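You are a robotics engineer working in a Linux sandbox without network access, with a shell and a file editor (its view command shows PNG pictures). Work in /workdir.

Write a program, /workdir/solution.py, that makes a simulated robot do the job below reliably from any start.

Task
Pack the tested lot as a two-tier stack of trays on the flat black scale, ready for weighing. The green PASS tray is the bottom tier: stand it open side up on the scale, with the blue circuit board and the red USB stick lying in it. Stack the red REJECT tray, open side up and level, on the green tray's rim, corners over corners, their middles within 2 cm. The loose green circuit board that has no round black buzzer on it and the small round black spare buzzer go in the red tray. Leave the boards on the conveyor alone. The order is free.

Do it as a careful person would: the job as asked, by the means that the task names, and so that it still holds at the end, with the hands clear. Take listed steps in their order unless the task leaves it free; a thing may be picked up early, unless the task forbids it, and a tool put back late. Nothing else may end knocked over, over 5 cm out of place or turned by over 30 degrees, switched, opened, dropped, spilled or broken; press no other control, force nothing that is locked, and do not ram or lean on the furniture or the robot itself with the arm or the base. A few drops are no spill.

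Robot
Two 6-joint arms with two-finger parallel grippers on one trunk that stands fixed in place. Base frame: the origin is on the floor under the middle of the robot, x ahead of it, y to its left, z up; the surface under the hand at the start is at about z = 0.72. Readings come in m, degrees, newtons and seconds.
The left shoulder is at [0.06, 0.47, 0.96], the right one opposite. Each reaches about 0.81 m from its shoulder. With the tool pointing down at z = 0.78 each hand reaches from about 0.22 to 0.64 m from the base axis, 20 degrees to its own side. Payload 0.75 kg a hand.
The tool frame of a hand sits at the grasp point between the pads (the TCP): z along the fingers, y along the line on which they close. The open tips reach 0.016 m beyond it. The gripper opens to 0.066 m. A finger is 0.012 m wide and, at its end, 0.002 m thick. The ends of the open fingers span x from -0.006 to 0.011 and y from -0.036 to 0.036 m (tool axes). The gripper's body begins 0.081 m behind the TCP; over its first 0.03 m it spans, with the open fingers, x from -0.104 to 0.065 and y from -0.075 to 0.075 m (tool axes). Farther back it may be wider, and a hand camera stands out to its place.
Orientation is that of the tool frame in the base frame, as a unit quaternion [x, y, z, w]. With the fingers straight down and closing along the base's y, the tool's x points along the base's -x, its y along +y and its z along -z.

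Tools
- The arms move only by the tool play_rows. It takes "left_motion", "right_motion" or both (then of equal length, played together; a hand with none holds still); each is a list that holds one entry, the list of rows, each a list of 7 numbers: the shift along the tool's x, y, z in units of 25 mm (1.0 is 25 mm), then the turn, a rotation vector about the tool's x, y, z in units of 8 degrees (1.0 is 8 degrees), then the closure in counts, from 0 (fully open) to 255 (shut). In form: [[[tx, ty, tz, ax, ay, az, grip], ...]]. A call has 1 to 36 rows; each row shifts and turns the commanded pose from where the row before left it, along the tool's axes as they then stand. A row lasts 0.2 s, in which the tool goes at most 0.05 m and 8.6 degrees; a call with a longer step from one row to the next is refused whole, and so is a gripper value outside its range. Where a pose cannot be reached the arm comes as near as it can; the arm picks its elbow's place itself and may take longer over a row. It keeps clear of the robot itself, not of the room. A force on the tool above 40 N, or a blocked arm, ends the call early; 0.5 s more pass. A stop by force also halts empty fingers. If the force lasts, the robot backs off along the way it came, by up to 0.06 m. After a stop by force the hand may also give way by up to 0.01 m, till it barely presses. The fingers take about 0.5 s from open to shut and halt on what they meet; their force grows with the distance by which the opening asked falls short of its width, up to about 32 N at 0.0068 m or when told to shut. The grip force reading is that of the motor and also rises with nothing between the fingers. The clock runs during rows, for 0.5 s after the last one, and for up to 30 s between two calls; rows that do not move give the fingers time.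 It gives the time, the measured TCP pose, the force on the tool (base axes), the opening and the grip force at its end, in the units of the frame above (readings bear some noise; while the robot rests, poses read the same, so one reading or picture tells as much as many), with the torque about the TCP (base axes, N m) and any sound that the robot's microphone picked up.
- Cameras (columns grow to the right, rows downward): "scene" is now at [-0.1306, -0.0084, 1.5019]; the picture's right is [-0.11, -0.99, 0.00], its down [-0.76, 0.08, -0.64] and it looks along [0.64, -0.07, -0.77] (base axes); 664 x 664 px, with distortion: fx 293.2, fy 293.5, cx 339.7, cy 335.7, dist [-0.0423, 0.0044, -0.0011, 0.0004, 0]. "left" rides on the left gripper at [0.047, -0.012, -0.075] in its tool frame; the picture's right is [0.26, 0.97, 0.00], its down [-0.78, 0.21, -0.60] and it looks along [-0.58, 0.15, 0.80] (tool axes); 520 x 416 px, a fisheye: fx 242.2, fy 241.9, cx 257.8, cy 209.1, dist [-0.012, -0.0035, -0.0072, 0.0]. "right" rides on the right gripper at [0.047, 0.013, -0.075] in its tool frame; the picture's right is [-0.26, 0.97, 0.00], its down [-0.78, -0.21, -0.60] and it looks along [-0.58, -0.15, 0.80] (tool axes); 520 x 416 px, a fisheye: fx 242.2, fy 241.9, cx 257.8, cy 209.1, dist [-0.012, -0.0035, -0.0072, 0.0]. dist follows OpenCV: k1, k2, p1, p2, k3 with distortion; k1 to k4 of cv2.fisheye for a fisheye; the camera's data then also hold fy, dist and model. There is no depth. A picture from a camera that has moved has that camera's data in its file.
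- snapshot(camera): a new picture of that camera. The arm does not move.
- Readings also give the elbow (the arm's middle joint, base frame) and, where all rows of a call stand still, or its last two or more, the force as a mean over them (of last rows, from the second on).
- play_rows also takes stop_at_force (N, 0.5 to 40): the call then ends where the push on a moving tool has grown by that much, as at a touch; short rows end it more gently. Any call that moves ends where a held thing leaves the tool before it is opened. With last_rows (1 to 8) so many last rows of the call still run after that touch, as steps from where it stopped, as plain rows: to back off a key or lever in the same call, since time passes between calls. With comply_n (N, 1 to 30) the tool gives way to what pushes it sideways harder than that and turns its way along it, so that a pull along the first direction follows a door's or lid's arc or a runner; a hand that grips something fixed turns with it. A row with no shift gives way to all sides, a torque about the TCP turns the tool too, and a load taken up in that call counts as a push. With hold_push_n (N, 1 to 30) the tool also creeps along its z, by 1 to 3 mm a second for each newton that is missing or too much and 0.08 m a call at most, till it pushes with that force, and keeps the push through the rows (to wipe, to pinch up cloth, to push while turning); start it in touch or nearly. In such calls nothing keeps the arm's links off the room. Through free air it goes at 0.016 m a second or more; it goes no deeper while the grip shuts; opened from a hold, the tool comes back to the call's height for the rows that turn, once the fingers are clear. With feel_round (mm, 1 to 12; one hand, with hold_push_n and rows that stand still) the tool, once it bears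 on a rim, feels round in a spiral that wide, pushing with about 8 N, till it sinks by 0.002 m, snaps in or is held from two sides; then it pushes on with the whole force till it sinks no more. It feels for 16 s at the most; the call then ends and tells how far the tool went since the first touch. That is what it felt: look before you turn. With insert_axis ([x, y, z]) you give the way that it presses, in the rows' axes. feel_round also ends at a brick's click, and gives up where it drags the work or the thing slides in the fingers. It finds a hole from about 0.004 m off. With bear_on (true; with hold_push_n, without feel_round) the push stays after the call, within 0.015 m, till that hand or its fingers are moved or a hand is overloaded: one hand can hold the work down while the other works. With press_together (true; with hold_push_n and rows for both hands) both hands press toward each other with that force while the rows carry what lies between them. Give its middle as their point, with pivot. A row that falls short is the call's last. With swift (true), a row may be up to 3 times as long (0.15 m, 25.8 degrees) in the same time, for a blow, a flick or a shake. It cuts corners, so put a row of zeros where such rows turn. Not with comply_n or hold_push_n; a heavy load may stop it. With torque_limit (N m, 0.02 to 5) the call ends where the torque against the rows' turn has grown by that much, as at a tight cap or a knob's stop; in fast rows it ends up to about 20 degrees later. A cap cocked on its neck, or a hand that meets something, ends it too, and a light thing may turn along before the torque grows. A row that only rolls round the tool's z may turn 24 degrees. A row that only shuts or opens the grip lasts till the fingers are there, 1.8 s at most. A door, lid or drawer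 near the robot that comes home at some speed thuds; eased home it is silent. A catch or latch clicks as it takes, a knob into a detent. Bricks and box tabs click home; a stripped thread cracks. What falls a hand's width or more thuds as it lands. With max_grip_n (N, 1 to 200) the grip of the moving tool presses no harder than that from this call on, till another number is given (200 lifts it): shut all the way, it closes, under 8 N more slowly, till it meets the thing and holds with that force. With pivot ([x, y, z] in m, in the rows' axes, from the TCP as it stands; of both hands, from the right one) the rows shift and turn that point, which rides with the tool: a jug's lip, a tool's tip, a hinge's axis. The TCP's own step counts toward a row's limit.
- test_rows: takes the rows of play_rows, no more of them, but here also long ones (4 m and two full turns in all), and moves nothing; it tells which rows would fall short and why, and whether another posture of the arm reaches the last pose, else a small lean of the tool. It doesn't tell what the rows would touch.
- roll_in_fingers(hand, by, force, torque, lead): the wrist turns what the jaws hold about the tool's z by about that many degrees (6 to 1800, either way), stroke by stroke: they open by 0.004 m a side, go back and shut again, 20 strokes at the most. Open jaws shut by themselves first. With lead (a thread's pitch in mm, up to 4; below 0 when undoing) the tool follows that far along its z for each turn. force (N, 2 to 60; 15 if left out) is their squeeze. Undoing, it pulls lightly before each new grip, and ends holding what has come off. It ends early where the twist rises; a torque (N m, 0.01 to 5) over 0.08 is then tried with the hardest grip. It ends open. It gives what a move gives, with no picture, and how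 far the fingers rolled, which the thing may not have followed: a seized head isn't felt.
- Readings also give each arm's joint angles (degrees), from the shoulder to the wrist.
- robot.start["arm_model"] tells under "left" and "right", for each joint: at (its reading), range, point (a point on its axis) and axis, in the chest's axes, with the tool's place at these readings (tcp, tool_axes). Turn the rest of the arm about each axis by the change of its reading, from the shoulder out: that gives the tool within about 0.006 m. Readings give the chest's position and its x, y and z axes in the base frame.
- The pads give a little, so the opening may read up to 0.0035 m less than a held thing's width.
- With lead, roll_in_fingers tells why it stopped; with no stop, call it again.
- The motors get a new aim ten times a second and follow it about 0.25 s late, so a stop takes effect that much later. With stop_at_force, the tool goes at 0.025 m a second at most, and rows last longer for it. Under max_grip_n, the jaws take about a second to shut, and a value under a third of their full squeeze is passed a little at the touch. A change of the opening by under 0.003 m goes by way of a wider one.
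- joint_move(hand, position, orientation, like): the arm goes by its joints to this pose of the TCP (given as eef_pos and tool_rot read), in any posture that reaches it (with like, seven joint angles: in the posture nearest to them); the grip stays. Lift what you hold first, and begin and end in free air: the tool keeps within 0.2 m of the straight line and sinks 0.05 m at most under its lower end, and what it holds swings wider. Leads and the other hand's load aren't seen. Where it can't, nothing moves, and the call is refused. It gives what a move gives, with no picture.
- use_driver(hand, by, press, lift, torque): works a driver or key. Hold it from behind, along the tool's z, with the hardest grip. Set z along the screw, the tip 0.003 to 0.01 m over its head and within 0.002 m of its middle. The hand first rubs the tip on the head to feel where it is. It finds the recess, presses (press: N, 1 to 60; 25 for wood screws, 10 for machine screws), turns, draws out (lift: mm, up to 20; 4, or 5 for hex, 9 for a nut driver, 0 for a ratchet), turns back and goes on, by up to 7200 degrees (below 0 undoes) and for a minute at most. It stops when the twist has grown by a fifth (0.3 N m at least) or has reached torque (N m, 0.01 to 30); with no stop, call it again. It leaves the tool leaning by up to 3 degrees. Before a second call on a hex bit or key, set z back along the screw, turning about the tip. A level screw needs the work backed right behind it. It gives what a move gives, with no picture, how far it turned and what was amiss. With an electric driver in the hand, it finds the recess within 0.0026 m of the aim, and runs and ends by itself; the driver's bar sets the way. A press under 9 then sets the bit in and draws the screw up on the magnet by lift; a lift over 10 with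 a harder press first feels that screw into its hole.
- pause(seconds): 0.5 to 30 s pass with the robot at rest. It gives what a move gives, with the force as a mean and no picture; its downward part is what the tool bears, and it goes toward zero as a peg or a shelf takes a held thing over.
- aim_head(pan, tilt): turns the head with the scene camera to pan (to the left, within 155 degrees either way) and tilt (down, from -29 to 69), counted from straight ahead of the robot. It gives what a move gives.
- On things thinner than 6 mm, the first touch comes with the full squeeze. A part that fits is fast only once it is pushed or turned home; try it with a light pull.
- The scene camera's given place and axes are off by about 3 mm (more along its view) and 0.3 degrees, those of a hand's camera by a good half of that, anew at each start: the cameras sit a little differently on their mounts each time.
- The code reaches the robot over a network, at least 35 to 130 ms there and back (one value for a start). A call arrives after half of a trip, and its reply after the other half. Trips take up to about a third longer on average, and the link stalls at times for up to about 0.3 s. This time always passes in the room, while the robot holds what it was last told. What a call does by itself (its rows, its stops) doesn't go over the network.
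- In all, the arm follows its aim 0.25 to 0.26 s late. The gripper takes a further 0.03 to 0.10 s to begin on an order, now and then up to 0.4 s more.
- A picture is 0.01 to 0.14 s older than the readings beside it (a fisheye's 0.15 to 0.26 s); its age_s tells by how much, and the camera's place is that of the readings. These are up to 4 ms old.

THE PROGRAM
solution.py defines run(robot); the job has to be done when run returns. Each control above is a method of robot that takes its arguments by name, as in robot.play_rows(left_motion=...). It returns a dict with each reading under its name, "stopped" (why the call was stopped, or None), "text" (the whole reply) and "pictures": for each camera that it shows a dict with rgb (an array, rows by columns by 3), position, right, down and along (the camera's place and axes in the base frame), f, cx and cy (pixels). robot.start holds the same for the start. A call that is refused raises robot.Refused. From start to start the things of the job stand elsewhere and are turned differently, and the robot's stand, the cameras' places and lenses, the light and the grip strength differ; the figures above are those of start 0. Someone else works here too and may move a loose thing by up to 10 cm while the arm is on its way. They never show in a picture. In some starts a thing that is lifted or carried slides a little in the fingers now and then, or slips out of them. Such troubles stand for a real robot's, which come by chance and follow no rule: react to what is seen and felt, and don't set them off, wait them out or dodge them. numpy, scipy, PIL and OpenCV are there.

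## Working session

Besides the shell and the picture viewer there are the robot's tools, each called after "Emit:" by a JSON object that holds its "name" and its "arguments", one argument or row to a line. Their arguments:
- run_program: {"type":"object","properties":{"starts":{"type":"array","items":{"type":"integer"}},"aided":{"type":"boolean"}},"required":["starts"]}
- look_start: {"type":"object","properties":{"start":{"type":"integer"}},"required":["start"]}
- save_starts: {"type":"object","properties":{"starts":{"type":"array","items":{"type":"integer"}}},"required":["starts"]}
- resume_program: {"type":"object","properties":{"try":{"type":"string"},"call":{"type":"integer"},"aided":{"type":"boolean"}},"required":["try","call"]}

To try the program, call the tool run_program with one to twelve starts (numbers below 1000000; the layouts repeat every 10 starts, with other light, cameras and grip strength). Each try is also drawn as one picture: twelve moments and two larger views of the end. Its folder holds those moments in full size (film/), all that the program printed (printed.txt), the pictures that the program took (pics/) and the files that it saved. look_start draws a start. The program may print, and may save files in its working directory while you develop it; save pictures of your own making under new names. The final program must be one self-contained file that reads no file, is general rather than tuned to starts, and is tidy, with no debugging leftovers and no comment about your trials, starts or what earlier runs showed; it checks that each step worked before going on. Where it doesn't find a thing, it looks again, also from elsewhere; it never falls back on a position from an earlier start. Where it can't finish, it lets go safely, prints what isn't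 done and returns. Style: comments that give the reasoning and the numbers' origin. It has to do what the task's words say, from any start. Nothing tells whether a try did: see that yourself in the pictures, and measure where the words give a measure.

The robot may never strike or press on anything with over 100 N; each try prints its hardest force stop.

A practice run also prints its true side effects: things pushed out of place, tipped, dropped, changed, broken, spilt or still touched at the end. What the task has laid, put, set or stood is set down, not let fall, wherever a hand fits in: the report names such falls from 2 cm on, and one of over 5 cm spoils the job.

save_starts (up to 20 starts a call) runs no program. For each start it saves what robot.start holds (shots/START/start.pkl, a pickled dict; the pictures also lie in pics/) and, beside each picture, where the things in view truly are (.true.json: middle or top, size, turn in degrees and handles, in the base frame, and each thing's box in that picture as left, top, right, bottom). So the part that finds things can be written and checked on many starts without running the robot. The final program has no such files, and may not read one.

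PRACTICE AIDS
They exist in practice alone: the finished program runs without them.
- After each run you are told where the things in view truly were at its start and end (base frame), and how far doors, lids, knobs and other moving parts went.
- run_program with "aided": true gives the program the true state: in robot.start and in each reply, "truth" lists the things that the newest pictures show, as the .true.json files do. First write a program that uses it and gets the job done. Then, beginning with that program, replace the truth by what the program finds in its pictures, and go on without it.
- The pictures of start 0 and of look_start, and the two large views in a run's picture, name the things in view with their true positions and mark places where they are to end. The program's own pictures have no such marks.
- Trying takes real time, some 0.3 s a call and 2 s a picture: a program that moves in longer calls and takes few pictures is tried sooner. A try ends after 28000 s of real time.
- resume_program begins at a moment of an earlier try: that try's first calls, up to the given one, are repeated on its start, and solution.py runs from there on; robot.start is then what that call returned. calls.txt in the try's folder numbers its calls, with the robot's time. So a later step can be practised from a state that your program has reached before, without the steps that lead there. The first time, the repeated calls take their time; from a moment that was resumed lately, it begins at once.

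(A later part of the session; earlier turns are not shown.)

Emit:
{"name": "run_program", "arguments": {
  "starts": [20,21,22,23,24,25,26,27,28,29],
  "aided": true
}}

```text
start 20: the program ran to its end; ended at 87 s after 48 calls; force stops 1, the hardest at 40 N; side effects: none; picture: runs/005_start20/film.png
truly, at the start (base frame, m): pass tray middle [0.38, 0.102, 0.737], turned -90.0 degrees; kitchen scale pan top [0.428, -0.098, 0.738], turned -90.0 degrees; circuit board middle [0.546, 0.141, 0.727], turned -89.0 degrees; pass tray top [0.38, 0.102, 0.723], turned -90.0 degrees; usb stick middle [0.474, -0.226, 0.724], turned 5.0 degrees; reject tray middle [0.378, -0.402, 0.737], turned -90.0 degrees; circuit board without a buzzer middle [0.337, 0.368, 0.726], turned -82.0 degrees; reject tray top [0.378, -0.402, 0.723], turned -90.0 degrees; spare buzzer middle [0.612, -0.239, 0.725], turned -11.0 degrees; kitchen scale tare button middle [0.324, -0.153, 0.739], slid to -0.0 (shut 0.0, open 0.002); kitchen scale middle [0.41, -0.098, 0.729], turned -90.0 degrees; number five board carrier middle [0.63, -0.048, 0.733], turned 0.0 degrees; black stop button middle [0.6, 0.33, 0.779], slid to -0.0 (shut 0.0, open 0.005); right switch lead middle [0.774, -0.233, 0.853]; right cylinder cable middle [0.782, -0.191, 0.851]
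truly, at the end (base frame, m): pass tray middle [0.38, 0.102, 0.737], turned -90.0 degrees; kitchen scale pan top [0.428, -0.098, 0.738], turned -90.0 degrees; circuit board middle [0.594, 0.082, 0.727], turned -88.0 degrees; pass tray top [0.38, 0.102, 0.723], turned -90.0 degrees; usb stick middle [0.474, -0.226, 0.724], turned 5.0 degrees; reject tray middle [0.378, -0.402, 0.737], turned -90.0 degrees; circuit board without a buzzer middle [0.337, 0.368, 0.726], turned -82.0 degrees; reject tray top [0.378, -0.402, 0.723], turned -90.0 degrees; spare buzzer middle [0.612, -0.239, 0.725], turned -11.0 degrees; station selector middle [0.6, 0.455, 0.784], turned to 60.0 degrees (shut 0.0, open 120.0); speed dial middle [0.6, 0.525, 0.784], turned to 60.0 degrees (shut 0.0, open 120.0); green start button middle [0.6, 0.39, 0.779], slid to -0.0 (shut 0.0, open 0.005); black stop button middle [0.6, 0.33, 0.779], slid to -0.0 (shut 0.0, open 0.005); kitchen scale tare button middle [0.324, -0.153, 0.739], slid to -0.0 (shut 0.0, open 0.002); red emergency stop middle [0.695, 0.335, 0.799], slid to 0.0 (shut 0.0, open 0.008); kitchen scale middle [0.41, -0.098, 0.729], turned -90.0 degrees
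truly, parts that move: kitchen scale tare button slides from 0 (shut) to 2 (open) mm: -0 at the start, -0 to -0 on the way, -0 at the end; black stop button slides from 0 (shut) to 5 (open) mm: -0 at the start, -0 to -0 on the way, -0 at the end; station selector turns from 0 (shut) to 120 (open) degrees: 60 at the start, 60 to 60 on the way, 60 at the end; green start button slides from 0 (shut) to 5 (open) mm: -0 at the start, -0 to -0 on the way, -0 at the end; speed dial turns from 0 (shut) to 120 (open) degrees: 60 at the start, 60 to 60 on the way, 60 at the end; direction switch turns from 0 (shut) to 90 (open) degrees: 90 at the start, 90 to 90 on the way, 90 at the end; main switch turns from 0 (shut) to 90 (open) degrees: 90 at the start, 90 to 90 on the way, 90 at the end; red emergency stop slides from 0 (shut) to 8 (open) mm: 0 at the start, 0 to 0 on the way, 0 at the end
MOVED circuit board [0.546, 0.141, 0.727] [0.56, 0.124, 0.727] -89.0 9
MOVED circuit board [0.56, 0.124, 0.727] [0.594, 0.082, 0.727] -88.0 10
STOPPED stopped in row 6 (right hand): the force on the tool passed its limit at 40 N (the readings are from after the stop); the commanded pose is now the measured one
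skip spare buzzer; MOVED circuit board [0.594, 0.082, 0.727] [0.932, -0.462, 0.857] -82.0 20
MOVED circuit board [0.932, -0.462, 0.857] [0.594, 0.082, 0.727] -88.0 21

start 21: the program ran to its end; ended at 84 s after 50 calls; force stops 0; side effects: none; picture: runs/005_start21/film.png
truly, at the start (base frame, m): pass tray middle [0.354, 0.275, 0.737], turned -91.0 degrees; kitchen scale pan top [0.428, 0.056, 0.738], turned -90.0 degrees; circuit board middle [0.486, 0.192, 0.727], turned 86.0 degrees; pass tray top [0.354, 0.275, 0.723], turned -91.0 degrees; usb stick middle [0.46, -0.325, 0.724], turned -70.0 degrees; reject tray middle [0.35, -0.175, 0.737], turned -90.0 degrees; circuit board without a buzzer middle [0.341, 0.479, 0.726], turned 156.0 degrees; reject tray top [0.35, -0.175, 0.723], turned -90.0 degrees; spare buzzer middle [0.465, -0.251, 0.725], turned -47.0 degrees; kitchen scale tare button middle [0.324, 0.001, 0.739], slid to -0.0 (shut 0.0, open 0.002); kitchen scale middle [0.41, 0.056, 0.729], turned -90.0 degrees; black stop button middle [0.6, 0.33, 0.779], slid to -0.0 (shut 0.0, open 0.005); green start button middle [0.6, 0.39, 0.779], slid to -0.0 (shut 0.0, open 0.005); station selector middle [0.6, 0.455, 0.784], turned to 60.0 degrees (shut 0.0, open 120.0); number five board carrier middle [0.63, 0.106, 0.733], turned 0.0 degrees; red emergency stop middle [0.695, 0.335, 0.799], slid to 0.0 (shut 0.0, open 0.008)
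truly, at the end (base frame, m): pass tray middle [0.354, 0.275, 0.737], turned -91.0 degrees; kitchen scale pan top [0.428, 0.056, 0.738], turned -90.0 degrees; circuit board middle [0.486, 0.192, 0.727], turned 86.0 degrees; pass tray top [0.354, 0.275, 0.723], turned -91.0 degrees; usb stick middle [0.46, -0.325, 0.724], turned -70.0 degrees; reject tray middle [0.35, -0.175, 0.737], turned -90.0 degrees; circuit board without a buzzer middle [0.341, 0.479, 0.726], turned 156.0 degrees; reject tray top [0.35, -0.175, 0.723], turned -90.0 degrees; spare buzzer middle [0.465, -0.251, 0.725], turned -47.0 degrees; station selector middle [0.6, 0.455, 0.784], turned to 60.0 degrees (shut 0.0, open 120.0); speed dial middle [0.6, 0.525, 0.784], turned to 60.0 degrees (shut 0.0, open 120.0); green start button middle [0.6, 0.39, 0.779], slid to -0.0 (shut 0.0, open 0.005); black stop button middle [0.6, 0.33, 0.779], slid to -0.0 (shut 0.0, open 0.005); red emergency stop middle [0.695, 0.335, 0.799], slid to 0.0 (shut 0.0, open 0.008); blue spot switch middle [0.695, 0.665, 0.784], turned to 90.0 degrees (shut 0.0, open 90.0)
truly, parts that move: kitchen scale tare button slides from 0 (shut) to 2 (open) mm: -0 at the start, -0 to -0 on the way, -0 at the end; black stop button slides from 0 (shut) to 5 (open) mm: -0 at the start, -0 to -0 on the way, -0 at the end; green start button slides from 0 (shut) to 5 (open) mm: -0 at the start, -0 to -0 on the way, -0 at the end; station selector turns from 0 (shut) to 120 (open) degrees: 60 at the start, 60 to 60 on the way, 60 at the end; red emergency stop slides from 0 (shut) to 8 (open) mm: 0 at the start, 0 to 0 on the way, 0 at the end; speed dial turns from 0 (shut) to 120 (open) degrees: 60 at the start, 60 to 60 on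 the way, 60 at the end; direction switch turns from 0 (shut) to 90 (open) degrees: 90 at the start, 90 to 90 on the way, 90 at the end; main switch turns from 0 (shut) to 90 (open) degrees: 90 at the start, 90 to 90 on the way, 90 at the end

start 22: the program ran to its end; ended at 76 s after 45 calls; force stops 0; side effects: none; picture: runs/005_start22/film.png
truly, at the start (base frame, m): pass tray middle [0.294, 0.134, 0.737], turned -89.0 degrees; kitchen scale pan top [0.378, -0.082, 0.738], turned -90.0 degrees; circuit board middle [0.457, 0.101, 0.727], turned 148.0 degrees; pass tray top [0.294, 0.134, 0.723], turned -89.0 degrees; usb stick middle [0.575, -0.283, 0.724], turned -105.0 degrees; reject tray middle [0.365, -0.406, 0.737], turned -90.0 degrees; circuit board without a buzzer middle [0.407, 0.346, 0.726], turned -90.0 degrees; reject tray top [0.365, -0.406, 0.723], turned -90.0 degrees; spare buzzer middle [0.565, -0.17, 0.725], turned -38.0 degrees; black stop button middle [0.55, 0.28, 0.779], slid to -0.0 (shut 0.0, open 0.005); kitchen scale tare button middle [0.274, -0.137, 0.739], slid to -0.0 (shut 0.0, open 0.002); kitchen scale middle [0.36, -0.082, 0.729], turned -90.0 degrees; green start button middle [0.55, 0.34, 0.779], slid to -0.0 (shut 0.0, open 0.005); red emergency stop middle [0.645, 0.285, 0.799], slid to 0.0 (shut 0.0, open 0.008); station selector middle [0.55, 0.405, 0.784], turned to 60.0 degrees (shut 0.0, open 120.0); left switch lead middle [0.724, 0.217, 0.853]
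truly, at the end (base frame, m): pass tray middle [0.294, 0.134, 0.737], turned -89.0 degrees; kitchen scale pan top [0.378, -0.082, 0.738], turned -90.0 degrees; circuit board middle [0.457, 0.101, 0.727], turned 148.0 degrees; pass tray top [0.294, 0.134, 0.723], turned -89.0 degrees; usb stick middle [0.575, -0.283, 0.724], turned -105.0 degrees; reject tray middle [0.365, -0.406, 0.737], turned -90.0 degrees; circuit board without a buzzer middle [0.407, 0.346, 0.726], turned -90.0 degrees; reject tray top [0.365, -0.406, 0.723], turned -90.0 degrees; spare buzzer middle [0.565, -0.17, 0.725], turned -38.0 degrees; right cylinder cable middle [0.732, -0.241, 0.851]; right switch lead middle [0.724, -0.283, 0.853]; right amplifier lead middle [0.736, -0.107, 0.814]; right near clamp jaw middle [0.789, -0.265, 0.87], slid to 0.0003 (shut 0.0, open 0.06); right fibre loop middle [0.74, -0.34, 0.829]; number five board carrier middle [0.58, -0.032, 0.733], turned 0.0 degrees; speed dial middle [0.55, 0.475, 0.784], turned to 60.0 degrees (shut 0.0, open 120.0)
truly, parts that move: black stop button slides from 0 (shut) to 5 (open) mm: -0 at the start, -0 to -0 on the way, -0 at the end; kitchen scale tare button slides from 0 (shut) to 2 (open) mm: -0 at the start, -0 to -0 on the way, -0 at the end; green start button slides from 0 (shut) to 5 (open) mm: -0 at the start, -0 to -0 on the way, -0 at the end; red emergency stop slides from 0 (shut) to 8 (open) mm: 0 at the start, 0 to 0 on the way, 0 at the end; station selector turns from 0 (shut) to 120 (open) degrees: 60 at the start, 60 to 60 on the way, 60 at the end; speed dial turns from 0 (shut) to 120 (open) degrees: 60 at the start, 60 to 60 on the way, 60 at the end; direction switch turns from 0 (shut) to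 90 (open) degrees: 90 at the start, 90 to 90 on the way, 90 at the end; main switch turns from 0 (shut) to 90 (open) degrees: 90 at the start, 90 to 90 on the way, 90 at the end
STOPPED stopped in row 10 (right hand): the arm was blocked (forearm on something outside); the commanded pose is now the measured one
skip spare buzzer; skip kitchen scale;

start 23: the program ran to its end; ended at 84 s after 48 calls; force stops 0; side effects: none; picture: runs/005_start23/film.png
truly, at the start (base frame, m): pass tray middle [0.294, 0.219, 0.737], turned 76.0 degrees; kitchen scale pan top [0.378, 0.023, 0.738], turned -90.0 degrees; circuit board middle [0.45, 0.228, 0.727], turned 155.0 degrees; pass tray top [0.294, 0.219, 0.723], turned 76.0 degrees; usb stick middle [0.375, -0.301, 0.724], turned 65.0 degrees; reject tray middle [0.3, -0.158, 0.737], turned -90.0 degrees; circuit board without a buzzer middle [0.392, 0.421, 0.726], turned -134.0 degrees; reject tray top [0.3, -0.158, 0.723], turned -90.0 degrees; spare buzzer middle [0.562, -0.117, 0.725], turned 48.0 degrees; kitchen scale tare button middle [0.274, -0.032, 0.739], slid to -0.0 (shut 0.0, open 0.002); kitchen scale middle [0.36, 0.023, 0.729], turned -90.0 degrees; black stop button middle [0.55, 0.28, 0.779], slid to -0.0 (shut 0.0, open 0.005); green start button middle [0.55, 0.34, 0.779], slid to -0.0 (shut 0.0, open 0.005); number five board carrier middle [0.58, 0.073, 0.733], turned 0.0 degrees; station selector middle [0.55, 0.405, 0.784], turned to 60.0 degrees (shut 0.0, open 120.0); red emergency stop middle [0.645, 0.285, 0.799], slid to 0.0 (shut 0.0, open 0.008)
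truly, at the end (base frame, m): pass tray middle [0.294, 0.219, 0.737], turned 76.0 degrees; kitchen scale pan top [0.378, 0.023, 0.738], turned -90.0 degrees; circuit board middle [0.45, 0.228, 0.727], turned 155.0 degrees; pass tray top [0.294, 0.219, 0.723], turned 76.0 degrees; usb stick middle [0.375, -0.301, 0.724], turned 65.0 degrees; reject tray middle [0.3, -0.158, 0.737], turned -90.0 degrees; circuit board without a buzzer middle [0.392, 0.421, 0.726], turned -134.0 degrees; reject tray top [0.3, -0.158, 0.723], turned -90.0 degrees; spare buzzer middle [0.562, -0.117, 0.725], turned 48.0 degrees; speed dial middle [0.55, 0.475, 0.784], turned to 60.0 degrees (shut 0.0, open 120.0); station selector middle [0.55, 0.405, 0.784], turned to 60.0 degrees (shut 0.0, open 120.0); direction switch middle [0.55, 0.545, 0.784], turned to 90.0 degrees (shut 0.0, open 90.0); green start button middle [0.55, 0.34, 0.779], slid to -0.0 (shut 0.0, open 0.005); main switch middle [0.55, 0.615, 0.784], turned to 90.0 degrees (shut 0.0, open 90.0); black stop button middle [0.55, 0.28, 0.779], slid to -0.0 (shut 0.0, open 0.005); red emergency stop middle [0.645, 0.285, 0.799], slid to 0.0 (shut 0.0, open 0.008)
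truly, parts that move: kitchen scale tare button slides from 0 (shut) to 2 (open) mm: -0 at the start, -0 to -0 on the way, -0 at the end; black stop button slides from 0 (shut) to 5 (open) mm: -0 at the start, -0 to -0 on the way, -0 at the end; green start button slides from 0 (shut) to 5 (open) mm: -0 at the start, -0 to -0 on the way, -0 at the end; station selector turns from 0 (shut) to 120 (open) degrees: 60 at the start, 60 to 60 on the way, 60 at the end; red emergency stop slides from 0 (shut) to 8 (open) mm: 0 at the start, 0 to 0 on the way, 0 at the end; speed dial turns from 0 (shut) to 120 (open) degrees: 60 at the start, 60 to 60 on the way, 60 at the end; direction switch turns from 0 (shut) to 90 (open) degrees: 90 at the start, 90 to 90 on the way, 90 at the end; main switch turns from 0 (shut) to 90 (open) degrees: 90 at the start, 90 to 90 on the way, 90 at the end
skip spare buzzer;

start 24: the program ran to its end; ended at 85 s after 46 calls; force stops 0; side effects: none; picture: runs/005_start24/film.png
truly, at the start (base frame, m): pass tray middle [0.38, 0.154, 0.737], turned -90.0 degrees; kitchen scale pan top [0.428, -0.046, 0.738], turned -90.0 degrees; circuit board middle [0.495, 0.171, 0.727], turned 0.0 degrees; pass tray top [0.38, 0.154, 0.723], turned -90.0 degrees; usb stick middle [0.571, -0.342, 0.724], turned 155.0 degrees; reject tray middle [0.36, -0.314, 0.737], turned -90.0 degrees; circuit board without a buzzer middle [0.414, 0.321, 0.726], turned 144.0 degrees; reject tray top [0.36, -0.314, 0.723], turned -90.0 degrees; spare buzzer middle [0.55, -0.109, 0.725], turned -87.0 degrees; kitchen scale tare button middle [0.324, -0.101, 0.739], slid to -0.0 (shut 0.0, open 0.002); kitchen scale middle [0.41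, -0.046, 0.729], turned -90.0 degrees; black stop button middle [0.6, 0.33, 0.779], slid to -0.0 (shut 0.0, open 0.005); green start button middle [0.6, 0.39, 0.779], slid to -0.0 (shut 0.0, open 0.005); number five board carrier middle [0.63, 0.004, 0.733], turned 0.0 degrees; station selector middle [0.6, 0.455, 0.784], turned to 60.0 degrees (shut 0.0, open 120.0); red emergency stop middle [0.695, 0.335, 0.799], slid to 0.0 (shut 0.0, open 0.008)
truly, at the end (base frame, m): pass tray middle [0.38, 0.154, 0.737], turned -90.0 degrees; kitchen scale pan top [0.428, -0.046, 0.738], turned -90.0 degrees; circuit board middle [0.495, 0.171, 0.727], turned 0.0 degrees; pass tray top [0.38, 0.154, 0.723], turned -90.0 degrees; usb stick middle [0.571, -0.342, 0.724], turned 155.0 degrees; reject tray middle [0.36, -0.314, 0.737], turned -90.0 degrees; circuit board without a buzzer middle [0.414, 0.321, 0.726], turned 144.0 degrees; reject tray top [0.36, -0.314, 0.723], turned -90.0 degrees; spare buzzer middle [0.55, -0.109, 0.725], turned -87.0 degrees; station selector middle [0.6, 0.455, 0.784], turned to 60.0 degrees (shut 0.0, open 120.0); speed dial middle [0.6, 0.525, 0.784], turned to 60.0 degrees (shut 0.0, open 120.0); green start button middle [0.6, 0.39, 0.779], slid to -0.0 (shut 0.0, open 0.005); black stop button middle [0.6, 0.33, 0.779], slid to -0.0 (shut 0.0, open 0.005); red emergency stop middle [0.695, 0.335, 0.799], slid to 0.0 (shut 0.0, open 0.008); kitchen scale tare button middle [0.324, -0.101, 0.739], slid to -0.0 (shut 0.0, open 0.002); blue spot switch middle [0.695, 0.665, 0.784], turned to 90.0 degrees (shut 0.0, open 90.0)
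truly, parts that move: kitchen scale tare button slides from 0 (shut) to 2 (open) mm: -0 at the start, -0 to -0 on the way, -0 at the end; black stop button slides from 0 (shut) to 5 (open) mm: -0 at the start, -0 to -0 on the way, -0 at the end; green start button slides from 0 (shut) to 5 (open) mm: -0 at the start, -0 to -0 on the way, -0 at the end; station selector turns from 0 (shut) to 120 (open) degrees: 60 at the start, 60 to 60 on the way, 60 at the end; red emergency stop slides from 0 (shut) to 8 (open) mm: 0 at the start, 0 to 0 on the way, 0 at the end; speed dial turns from 0 (shut) to 120 (open) degrees: 60 at the start, 60 to 60 on the way, 60 at the end; direction switch turns from 0 (shut) to 90 (open) degrees: 90 at the start, 90 to 90 on the way, 90 at the end; main switch turns from 0 (shut) to 90 (open) degrees: 90 at the start, 90 to 90 on the way, 90 at the end
STOPPED stopped in row 10 (right hand): the arm was blocked (forearm on something outside); the commanded pose is now the measured one
skip spare buzzer; skip spare buzzer;

start 25: the program ran to its end; ended at 86 s after 50 calls; force stops 0; side effects: none; picture: runs/005_start25/film.png
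truly, at the start (base frame, m): pass tray middle [0.304, 0.098, 0.737], turned -175.0 degrees; kitchen scale pan top [0.378, -0.09, 0.738], turned -90.0 degrees; circuit board middle [0.526, 0.157, 0.727], turned 91.0 degrees; pass tray top [0.304, 0.098, 0.723], turned -175.0 degrees; usb stick middle [0.496, -0.336, 0.724], turned -40.0 degrees; reject tray middle [0.331, -0.336, 0.737], turned -90.0 degrees; circuit board without a buzzer middle [0.305, 0.235, 0.726], turned -52.0 degrees; reject tray top [0.331, -0.336, 0.723], turned -90.0 degrees; spare buzzer middle [0.45, -0.24, 0.725], turned 177.0 degrees; kitchen scale middle [0.36, -0.09, 0.729], turned -90.0 degrees; kitchen scale tare button middle [0.274, -0.145, 0.739], slid to -0.0 (shut 0.0, open 0.002); black stop button middle [0.55, 0.33, 0.779], slid to -0.0 (shut 0.0, open 0.005); right switch lead middle [0.724, -0.233, 0.853]; right cylinder cable middle [0.732, -0.191, 0.851]; number five board carrier middle [0.58, -0.04, 0.733], turned 0.0 degrees; green start button middle [0.55, 0.39, 0.779], slid to -0.0 (shut 0.0, open 0.005)
truly, at the end (base frame, m): pass tray middle [0.304, 0.098, 0.737], turned -175.0 degrees; kitchen scale pan top [0.378, -0.09, 0.738], turned -90.0 degrees; circuit board middle [0.526, 0.157, 0.727], turned 91.0 degrees; pass tray top [0.304, 0.098, 0.723], turned -175.0 degrees; usb stick middle [0.496, -0.336, 0.724], turned -40.0 degrees; reject tray middle [0.331, -0.336, 0.737], turned -90.0 degrees; circuit board without a buzzer middle [0.305, 0.235, 0.726], turned -52.0 degrees; reject tray top [0.331, -0.336, 0.723], turned -90.0 degrees; spare buzzer middle [0.45, -0.24, 0.725], turned 177.0 degrees; station selector middle [0.55, 0.455, 0.784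], turned to 60.0 degrees (shut 0.0, open 120.0); speed dial middle [0.55, 0.525, 0.784], turned to 60.0 degrees (shut 0.0, open 120.0); green start button middle [0.55, 0.39, 0.779], slid to -0.0 (shut 0.0, open 0.005); black stop button middle [0.55, 0.33, 0.779], slid to -0.0 (shut 0.0, open 0.005); main switch middle [0.55, 0.665, 0.784], turned to 90.0 degrees (shut 0.0, open 90.0); red emergency stop middle [0.645, 0.335, 0.799], slid to 0.0 (shut 0.0, open 0.008); kitchen scale tare button middle [0.274, -0.145, 0.739], slid to -0.0 (shut 0.0, open 0.002)
truly, parts that move: kitchen scale tare button slides from 0 (shut) to 2 (open) mm: -0 at the start, -0 to -0 on the way, -0 at the end; black stop button slides from 0 (shut) to 5 (open) mm: -0 at the start, -0 to -0 on the way, -0 at the end; green start button slides from 0 (shut) to 5 (open) mm: -0 at the start, -0 to -0 on the way, -0 at the end; station selector turns from 0 (shut) to 120 (open) degrees: 60 at the start, 60 to 60 on the way, 60 at the end; speed dial turns from 0 (shut) to 120 (open) degrees: 60 at the start, 60 to 60 on the way, 60 at the end; direction switch turns from 0 (shut) to 90 (open) degrees: 90 at the start, 90 to 90 on the way, 90 at the end; main switch turns from 0 (shut) to 90 (open) degrees: 90 at the start, 90 to 90 on the way, 90 at the end; red emergency stop slides from 0 (shut) to 8 (open) mm: 0 at the start, 0 to 0 on the way, 0 at the end
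STOPPED stopped in row 9 (right hand): the arm was blocked (hand on something outside); the commanded pose is now the measured one

start 26: the program ran to its end; ended at 93 s after 50 calls; force stops 0; side effects: none; picture: runs/005_start26/film.png
truly, at the start (base frame, m): pass tray middle [0.383, 0.231, 0.737], turned 100.0 degrees; kitchen scale pan top [0.428, 0.041, 0.738], turned -90.0 degrees; circuit board middle [0.546, 0.221, 0.727], turned 145.0 degrees; pass tray top [0.383, 0.231, 0.723], turned 100.0 degrees; usb stick middle [0.52, -0.351, 0.724], turned -8.0 degrees; reject tray middle [0.377, -0.272, 0.737], turned -90.0 degrees; circuit board without a buzzer middle [0.473, 0.396, 0.726], turned -7.0 degrees; reject tray top [0.377, -0.272, 0.723], turned -90.0 degrees; spare buzzer middle [0.526, -0.144, 0.725], turned 100.0 degrees; kitchen scale tare button middle [0.324, -0.014, 0.739], slid to -0.0 (shut 0.0, open 0.002); black stop button middle [0.6, 0.33, 0.779], slid to -0.0 (shut 0.0, open 0.005); green start button middle [0.6, 0.39, 0.779], slid to -0.0 (shut 0.0, open 0.005); kitchen scale middle [0.41, 0.041, 0.729], turned -90.0 degrees; red emergency stop middle [0.695, 0.335, 0.799], slid to 0.0 (shut 0.0, open 0.008); speed dial middle [0.6, 0.525, 0.784], turned to 60.0 degrees (shut 0.0, open 120.0); number five board carrier middle [0.63, 0.091, 0.733], turned 0.0 degrees
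truly, at the end (base frame, m): pass tray middle [0.383, 0.231, 0.737], turned 100.0 degrees; kitchen scale pan top [0.428, 0.041, 0.738], turned -90.0 degrees; circuit board middle [0.546, 0.221, 0.727], turned 145.0 degrees; pass tray top [0.383, 0.231, 0.723], turned 100.0 degrees; usb stick middle [0.52, -0.351, 0.724], turned -8.0 degrees; reject tray middle [0.377, -0.272, 0.737], turned -90.0 degrees; circuit board without a buzzer middle [0.473, 0.396, 0.726], turned -7.0 degrees; reject tray top [0.377, -0.272, 0.723], turned -90.0 degrees; spare buzzer middle [0.526, -0.144, 0.725], turned 100.0 degrees; station selector middle [0.6, 0.455, 0.784], turned to 60.0 degrees (shut 0.0, open 120.0); green start button middle [0.6, 0.39, 0.779], slid to -0.0 (shut 0.0, open 0.005); speed dial middle [0.6, 0.525, 0.784], turned to 60.0 degrees (shut 0.0, open 120.0); black stop button middle [0.6, 0.33, 0.779], slid to -0.0 (shut 0.0, open 0.005); red emergency stop middle [0.695, 0.335, 0.799], slid to 0.0 (shut 0.0, open 0.008); blue spot switch middle [0.695, 0.665, 0.784], turned to 90.0 degrees (shut 0.0, open 90.0)
truly, parts that move: kitchen scale tare button slides from 0 (shut) to 2 (open) mm: -0 at the start, -0 to -0 on the way, -0 at the end; black stop button slides from 0 (shut) to 5 (open) mm: -0 at the start, -0 to -0 on the way, -0 at the end; green start button slides from 0 (shut) to 5 (open) mm: -0 at the start, -0 to -0 on the way, -0 at the end; red emergency stop slides from 0 (shut) to 8 (open) mm: 0 at the start, 0 to 0 on the way, 0 at the end; speed dial turns from 0 (shut) to 120 (open) degrees: 60 at the start, 60 to 60 on the way, 60 at the end; direction switch turns from 0 (shut) to 90 (open) degrees: 90 at the start, 90 to 90 on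 the way, 90 at the end; main switch turns from 0 (shut) to 90 (open) degrees: 90 at the start, 90 to 90 on the way, 90 at the end; station selector turns from 0 (shut) to 120 (open) degrees: 60 at the start, 60 to 60 on the way, 60 at the end

start 27: the program ran to its end; ended at 83 s after 50 calls; force stops 0; side effects: none; picture: runs/005_start27/film.png
truly, at the start (base frame, m): pass tray middle [0.363, 0.213, 0.737], turned -174.0 degrees; kitchen scale pan top [0.378, -0.116, 0.738], turned -90.0 degrees; circuit board middle [0.468, 0.099, 0.727], turned 90.0 degrees; pass tray top [0.363, 0.213, 0.723], turned -174.0 degrees; usb stick middle [0.514, -0.249, 0.724], turned -29.0 degrees; reject tray middle [0.346, -0.367, 0.737], turned -90.0 degrees; circuit board without a buzzer middle [0.368, 0.357, 0.726], turned 174.0 degrees; reject tray top [0.346, -0.367, 0.723], turned -90.0 degrees; spare buzzer middle [0.462, -0.26, 0.725], turned 29.0 degrees; kitchen scale tare button middle [0.274, -0.171, 0.739], slid to -0.0 (shut 0.0, open 0.002); kitchen scale middle [0.36, -0.116, 0.729], turned -90.0 degrees; black stop button middle [0.55, 0.28, 0.779], slid to -0.0 (shut 0.0, open 0.005); green start button middle [0.55, 0.34, 0.779], slid to -0.0 (shut 0.0, open 0.005); number five board carrier middle [0.58, -0.066, 0.733], turned 0.0 degrees; right switch lead middle [0.724, -0.283, 0.853]; right cylinder cable middle [0.732, -0.241, 0.851]
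truly, at the end (base frame, m): pass tray middle [0.363, 0.213, 0.737], turned -174.0 degrees; kitchen scale pan top [0.378, -0.116, 0.738], turned -90.0 degrees; circuit board middle [0.468, 0.099, 0.727], turned 90.0 degrees; pass tray top [0.363, 0.213, 0.723], turned -174.0 degrees; usb stick middle [0.514, -0.249, 0.724], turned -29.0 degrees; reject tray middle [0.346, -0.367, 0.737], turned -90.0 degrees; circuit board without a buzzer middle [0.368, 0.357, 0.726], turned 174.0 degrees; reject tray top [0.346, -0.367, 0.723], turned -90.0 degrees; spare buzzer middle [0.462, -0.26, 0.725], turned 29.0 degrees; speed dial middle [0.55, 0.475, 0.784], turned to 60.0 degrees (shut 0.0, open 120.0); station selector middle [0.55, 0.405, 0.784], turned to 60.0 degrees (shut 0.0, open 120.0); direction switch middle [0.55, 0.545, 0.784], turned to 90.0 degrees (shut 0.0, open 90.0); green start button middle [0.55, 0.34, 0.779], slid to -0.0 (shut 0.0, open 0.005); main switch middle [0.55, 0.615, 0.784], turned to 90.0 degrees (shut 0.0, open 90.0); black stop button middle [0.55, 0.28, 0.779], slid to -0.0 (shut 0.0, open 0.005); kitchen scale tare button middle [0.274, -0.171, 0.739], slid to -0.0 (shut 0.0, open 0.002)
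truly, parts that move: kitchen scale tare button slides from 0 (shut) to 2 (open) mm: -0 at the start, -0 to -0 on the way, -0 at the end; black stop button slides from 0 (shut) to 5 (open) mm: -0 at the start, -0 to -0 on the way, -0 at the end; green start button slides from 0 (shut) to 5 (open) mm: -0 at the start, -0 to -0 on the way, -0 at the end; speed dial turns from 0 (shut) to 120 (open) degrees: 60 at the start, 60 to 60 on the way, 60 at the end; station selector turns from 0 (shut) to 120 (open) degrees: 60 at the start, 60 to 60 on the way, 60 at the end; direction switch turns from 0 (shut) to 90 (open) degrees: 90 at the start, 90 to 90 on the way, 90 at the end; main switch turns from 0 (shut) to 90 (open) degrees: 90 at the start, 90 to 90 on the way, 90 at the end; red emergency stop slides from 0 (shut) to 8 (open) mm: 0 at the start, 0 to 0 on the way, 0 at the end

start 28: the program ran to its end; ended at 75 s after 45 calls; force stops 0; side effects: none; picture: runs/005_start28/film.png
truly, at the start (base frame, m): pass tray middle [0.298, 0.158, 0.737], turned 100.0 degrees; kitchen scale pan top [0.407, -0.05, 0.738], turned -90.0 degrees; circuit board middle [0.483, 0.155, 0.727], turned 113.0 degrees; pass tray top [0.298, 0.158, 0.723], turned 100.0 degrees; usb stick middle [0.465, -0.292, 0.724], turned -174.0 degrees; reject tray middle [0.299, -0.365, 0.737], turned -90.0 degrees; circuit board without a buzzer middle [0.455, 0.359, 0.726], turned -85.0 degrees; reject tray top [0.299, -0.365, 0.723], turned -90.0 degrees; spare buzzer middle [0.537, -0.135, 0.725], turned 171.0 degrees; kitchen scale tare button middle [0.303, -0.105, 0.739], slid to -0.0 (shut 0.0, open 0.002); kitchen scale middle [0.389, -0.05, 0.729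], turned -90.0 degrees; black stop button middle [0.55, 0.28, 0.779], slid to -0.0 (shut 0.0, open 0.005); green start button middle [0.55, 0.34, 0.779], slid to -0.0 (shut 0.0, open 0.005); red emergency stop middle [0.645, 0.285, 0.799], slid to 0.0 (shut 0.0, open 0.008); number five board carrier middle [0.609, 0.0, 0.733], turned 0.0 degrees; station selector middle [0.55, 0.405, 0.784], turned to 60.0 degrees (shut 0.0, open 120.0)
truly, at the end (base frame, m): pass tray middle [0.298, 0.158, 0.737], turned 100.0 degrees; kitchen scale pan top [0.407, -0.05, 0.738], turned -90.0 degrees; circuit board middle [0.483, 0.155, 0.727], turned 113.0 degrees; pass tray top [0.298, 0.158, 0.723], turned 100.0 degrees; usb stick middle [0.465, -0.292, 0.724], turned -174.0 degrees; reject tray middle [0.299, -0.365, 0.737], turned -90.0 degrees; circuit board without a buzzer middle [0.455, 0.359, 0.726], turned -85.0 degrees; reject tray top [0.299, -0.365, 0.723], turned -90.0 degrees; spare buzzer middle [0.537, -0.135, 0.725], turned 171.0 degrees; right cylinder cable middle [0.732, -0.241, 0.851]; right amplifier lead middle [0.736, -0.107, 0.814]; right switch lead middle [0.724, -0.283, 0.853]; number five board carrier middle [0.609, 0.0, 0.733], turned 0.0 degrees; right near clamp jaw middle [0.789, -0.265, 0.87], slid to 0.0003 (shut 0.0, open 0.06); right fibre loop middle [0.74, -0.34, 0.829]; kitchen scale middle [0.389, -0.05, 0.729], turned -90.0 degrees
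truly, parts that move: kitchen scale tare button slides from 0 (shut) to 2 (open) mm: -0 at the start, -0 to -0 on the way, -0 at the end; black stop button slides from 0 (shut) to 5 (open) mm: -0 at the start, -0 to -0 on the way, -0 at the end; green start button slides from 0 (shut) to 5 (open) mm: -0 at the start, -0 to -0 on the way, -0 at the end; red emergency stop slides from 0 (shut) to 8 (open) mm: 0 at the start, 0 to 0 on the way, 0 at the end; station selector turns from 0 (shut) to 120 (open) degrees: 60 at the start, 60 to 60 on the way, 60 at the end; speed dial turns from 0 (shut) to 120 (open) degrees: 60 at the start, 60 to 60 on the way, 60 at the end; direction switch turns from 0 (shut) to 90 (open) degrees: 90 at the start, 90 to 90 on the way, 90 at the end; main switch turns from 0 (shut) to 90 (open) degrees: 90 at the start, 90 to 90 on the way, 90 at the end
skip spare buzzer; skip kitchen scale;

start 29: the program ran to its end; ended at 83 s after 48 calls; force stops 0; side effects: none; picture: runs/005_start29/film.png
truly, at the start (base frame, m): pass tray middle [0.347, 0.221, 0.737], turned -107.0 degrees; kitchen scale pan top [0.395, 0.0, 0.738], turned -90.0 degrees; circuit board middle [0.597, 0.196, 0.727], turned -130.0 degrees; pass tray top [0.347, 0.221, 0.723], turned -107.0 degrees; usb stick middle [0.568, -0.347, 0.724], turned 168.0 degrees; reject tray middle [0.36, -0.296, 0.737], turned -90.0 degrees; circuit board without a buzzer middle [0.477, 0.331, 0.726], turned 7.0 degrees; reject tray top [0.36, -0.296, 0.723], turned -90.0 degrees; spare buzzer middle [0.401, -0.111, 0.725], turned 0.0 degrees; kitchen scale tare button middle [0.291, -0.055, 0.739], slid to -0.0 (shut 0.0, open 0.002); kitchen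 scale middle [0.377, 0.0, 0.729], turned -90.0 degrees; number five board carrier middle [0.597, 0.05, 0.733], turned 0.0 degrees; black stop button middle [0.6, 0.33, 0.779], slid to -0.0 (shut 0.0, open 0.005); right switch lead middle [0.774, -0.233, 0.853]; right cylinder cable middle [0.782, -0.191, 0.851]; green start button middle [0.6, 0.39, 0.779], slid to -0.0 (shut 0.0, open 0.005)
truly, at the end (base frame, m): pass tray middle [0.347, 0.221, 0.737], turned -107.0 degrees; kitchen scale pan top [0.395, 0.0, 0.738], turned -90.0 degrees; circuit board middle [0.597, 0.196, 0.727], turned -130.0 degrees; pass tray top [0.347, 0.221, 0.723], turned -107.0 degrees; usb stick middle [0.568, -0.347, 0.724], turned 168.0 degrees; reject tray middle [0.36, -0.296, 0.737], turned -90.0 degrees; circuit board without a buzzer middle [0.477, 0.331, 0.726], turned 7.0 degrees; reject tray top [0.36, -0.296, 0.723], turned -90.0 degrees; spare buzzer middle [0.401, -0.111, 0.725], turned 0.0 degrees; station selector middle [0.6, 0.455, 0.784], turned to 60.0 degrees (shut 0.0, open 120.0); green start button middle [0.6, 0.39, 0.779], slid to -0.0 (shut 0.0, open 0.005); speed dial middle [0.6, 0.525, 0.784], turned to 60.0 degrees (shut 0.0, open 120.0); black stop button middle [0.6, 0.33, 0.779], slid to -0.0 (shut 0.0, open 0.005); red emergency stop middle [0.695, 0.335, 0.799], slid to 0.0 (shut 0.0, open 0.008); blue spot switch middle [0.695, 0.665, 0.784], turned to 90.0 degrees (shut 0.0, open 90.0); kitchen scale tare button middle [0.291, -0.055, 0.739], slid to -0.0 (shut 0.0, open 0.002)
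truly, parts that move: kitchen scale tare button slides from 0 (shut) to 2 (open) mm: -0 at the start, -0 to -0 on the way, -0 at the end; black stop button slides from 0 (shut) to 5 (open) mm: -0 at the start, -0 to -0 on the way, -0 at the end; green start button slides from 0 (shut) to 5 (open) mm: -0 at the start, -0 to -0 on the way, -0 at the end; station selector turns from 0 (shut) to 120 (open) degrees: 60 at the start, 60 to 60 on the way, 60 at the end; speed dial turns from 0 (shut) to 120 (open) degrees: 60 at the start, 60 to 60 on the way, 60 at the end; direction switch turns from 0 (shut) to 90 (open) degrees: 90 at the start, 90 to 90 on the way, 90 at the end; main switch turns from 0 (shut) to 90 (open) degrees: 90 at the start, 90 to 90 on the way, 90 at the end; red emergency stop slides from 0 (shut) to 8 (open) mm: 0 at the start, 0 to 0 on the way, 0 at the end
skip circuit board;
```

```bash
cd /workdir && ls -R src dev && cat src/p1_geometry.py
```

```text
dev:
a1.py
a2.py
a3.py
a4.py
a5.py
a6.py
a7.py
base.py
e1.py
e2.py
e3.py
e4.py
geo.py
lib.py
sheet.py

src:
p1_geometry.py
p2_vision.py
p3_arm.py
import itertools

import cv2
import numpy as np
from scipy.spatial import ConvexHull
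from scipy.spatial.transform import Rotation

MM = 0.001
DEG = np.pi / 180


# ---------------------------------------------------------------- geometry

def pose(p=(0, 0, 0), R=None):
    T = np.eye(4)
    T[:3, 3] = p
    if R is not None:
        T[:3, :3] = R
    return T


def turn(x=0.0, y=0.0, z=0.0):
    """Rotation matrix of a rotation vector."""
    return cv2.Rodrigues(np.array([x, y, z], float))[0]


def flat(x, y, z, yaw=0.0):
    return pose((x, y, z), turn(z=yaw))


def raised(T, dz):
    return pose((0, 0, dz)) @ T


def inv(T):
    return pose(-T[:3, :3].T @ T[:3, 3], T[:3, :3].T)


def apply(T, points):
    return np.asarray(points, float) @ T[:3, :3].T + T[:3, 3]


def minus(A, B):
    """Shift and turn (base axes) that take pose B to pose A."""
    return np.r_[A[:3, 3] - B[:3, 3], Rotation.from_matrix(A[:3, :3] @ B[:3, :3].T).as_rotvec()]


def plus(T, d):
    return pose(T[:3, 3] + d[:3], turn(*d[3:]) @ T[:3, :3])


def yaw_of(T):
    return np.arctan2(T[1, 0], T[0, 0])


def tilt_of(T):
    return np.arccos(np.clip(T[2, 2], -1, 1))


def levelled(T, z=None):
    return flat(T[0, 3], T[1, 3], T[2, 3] if z is None else z, yaw_of(T))


def wrap(angle, period=2 * np.pi):
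    return (angle + period / 2) % period - period / 2


def apart(A, B):
    return np.linalg.norm(A[:2, 3] - B[:2, 3])


def orthonormal(M):
    u, _, vt = np.linalg.svd(np.asarray(M, float))
    return u @ vt


def box(low, high):
    return np.array(list(itertools.product(*zip(low, high))), float)


class Solid:
    """A convex body, to ask what it hides from a camera."""

    def __init__(self, corners, margin=0.0):
        planes = np.unique(ConvexHull(corners).equations.round(6), axis=0)
        self.normals, self.offsets = planes[:, :3], planes[:, 3] - margin

    def hides(self, eye, points):
        start = self.normals @ eye + self.offsets
        rate = (points - eye) @ self.normals.T
        t = -start / np.where(np.abs(rate) < 1e-9, 1e-9, rate)
        enter = np.where(rate < 0, t, 0).max(-1)
        leave = np.where(rate >= 0, t, 1).min(-1)
        return enter < np.minimum(leave, 1)
```

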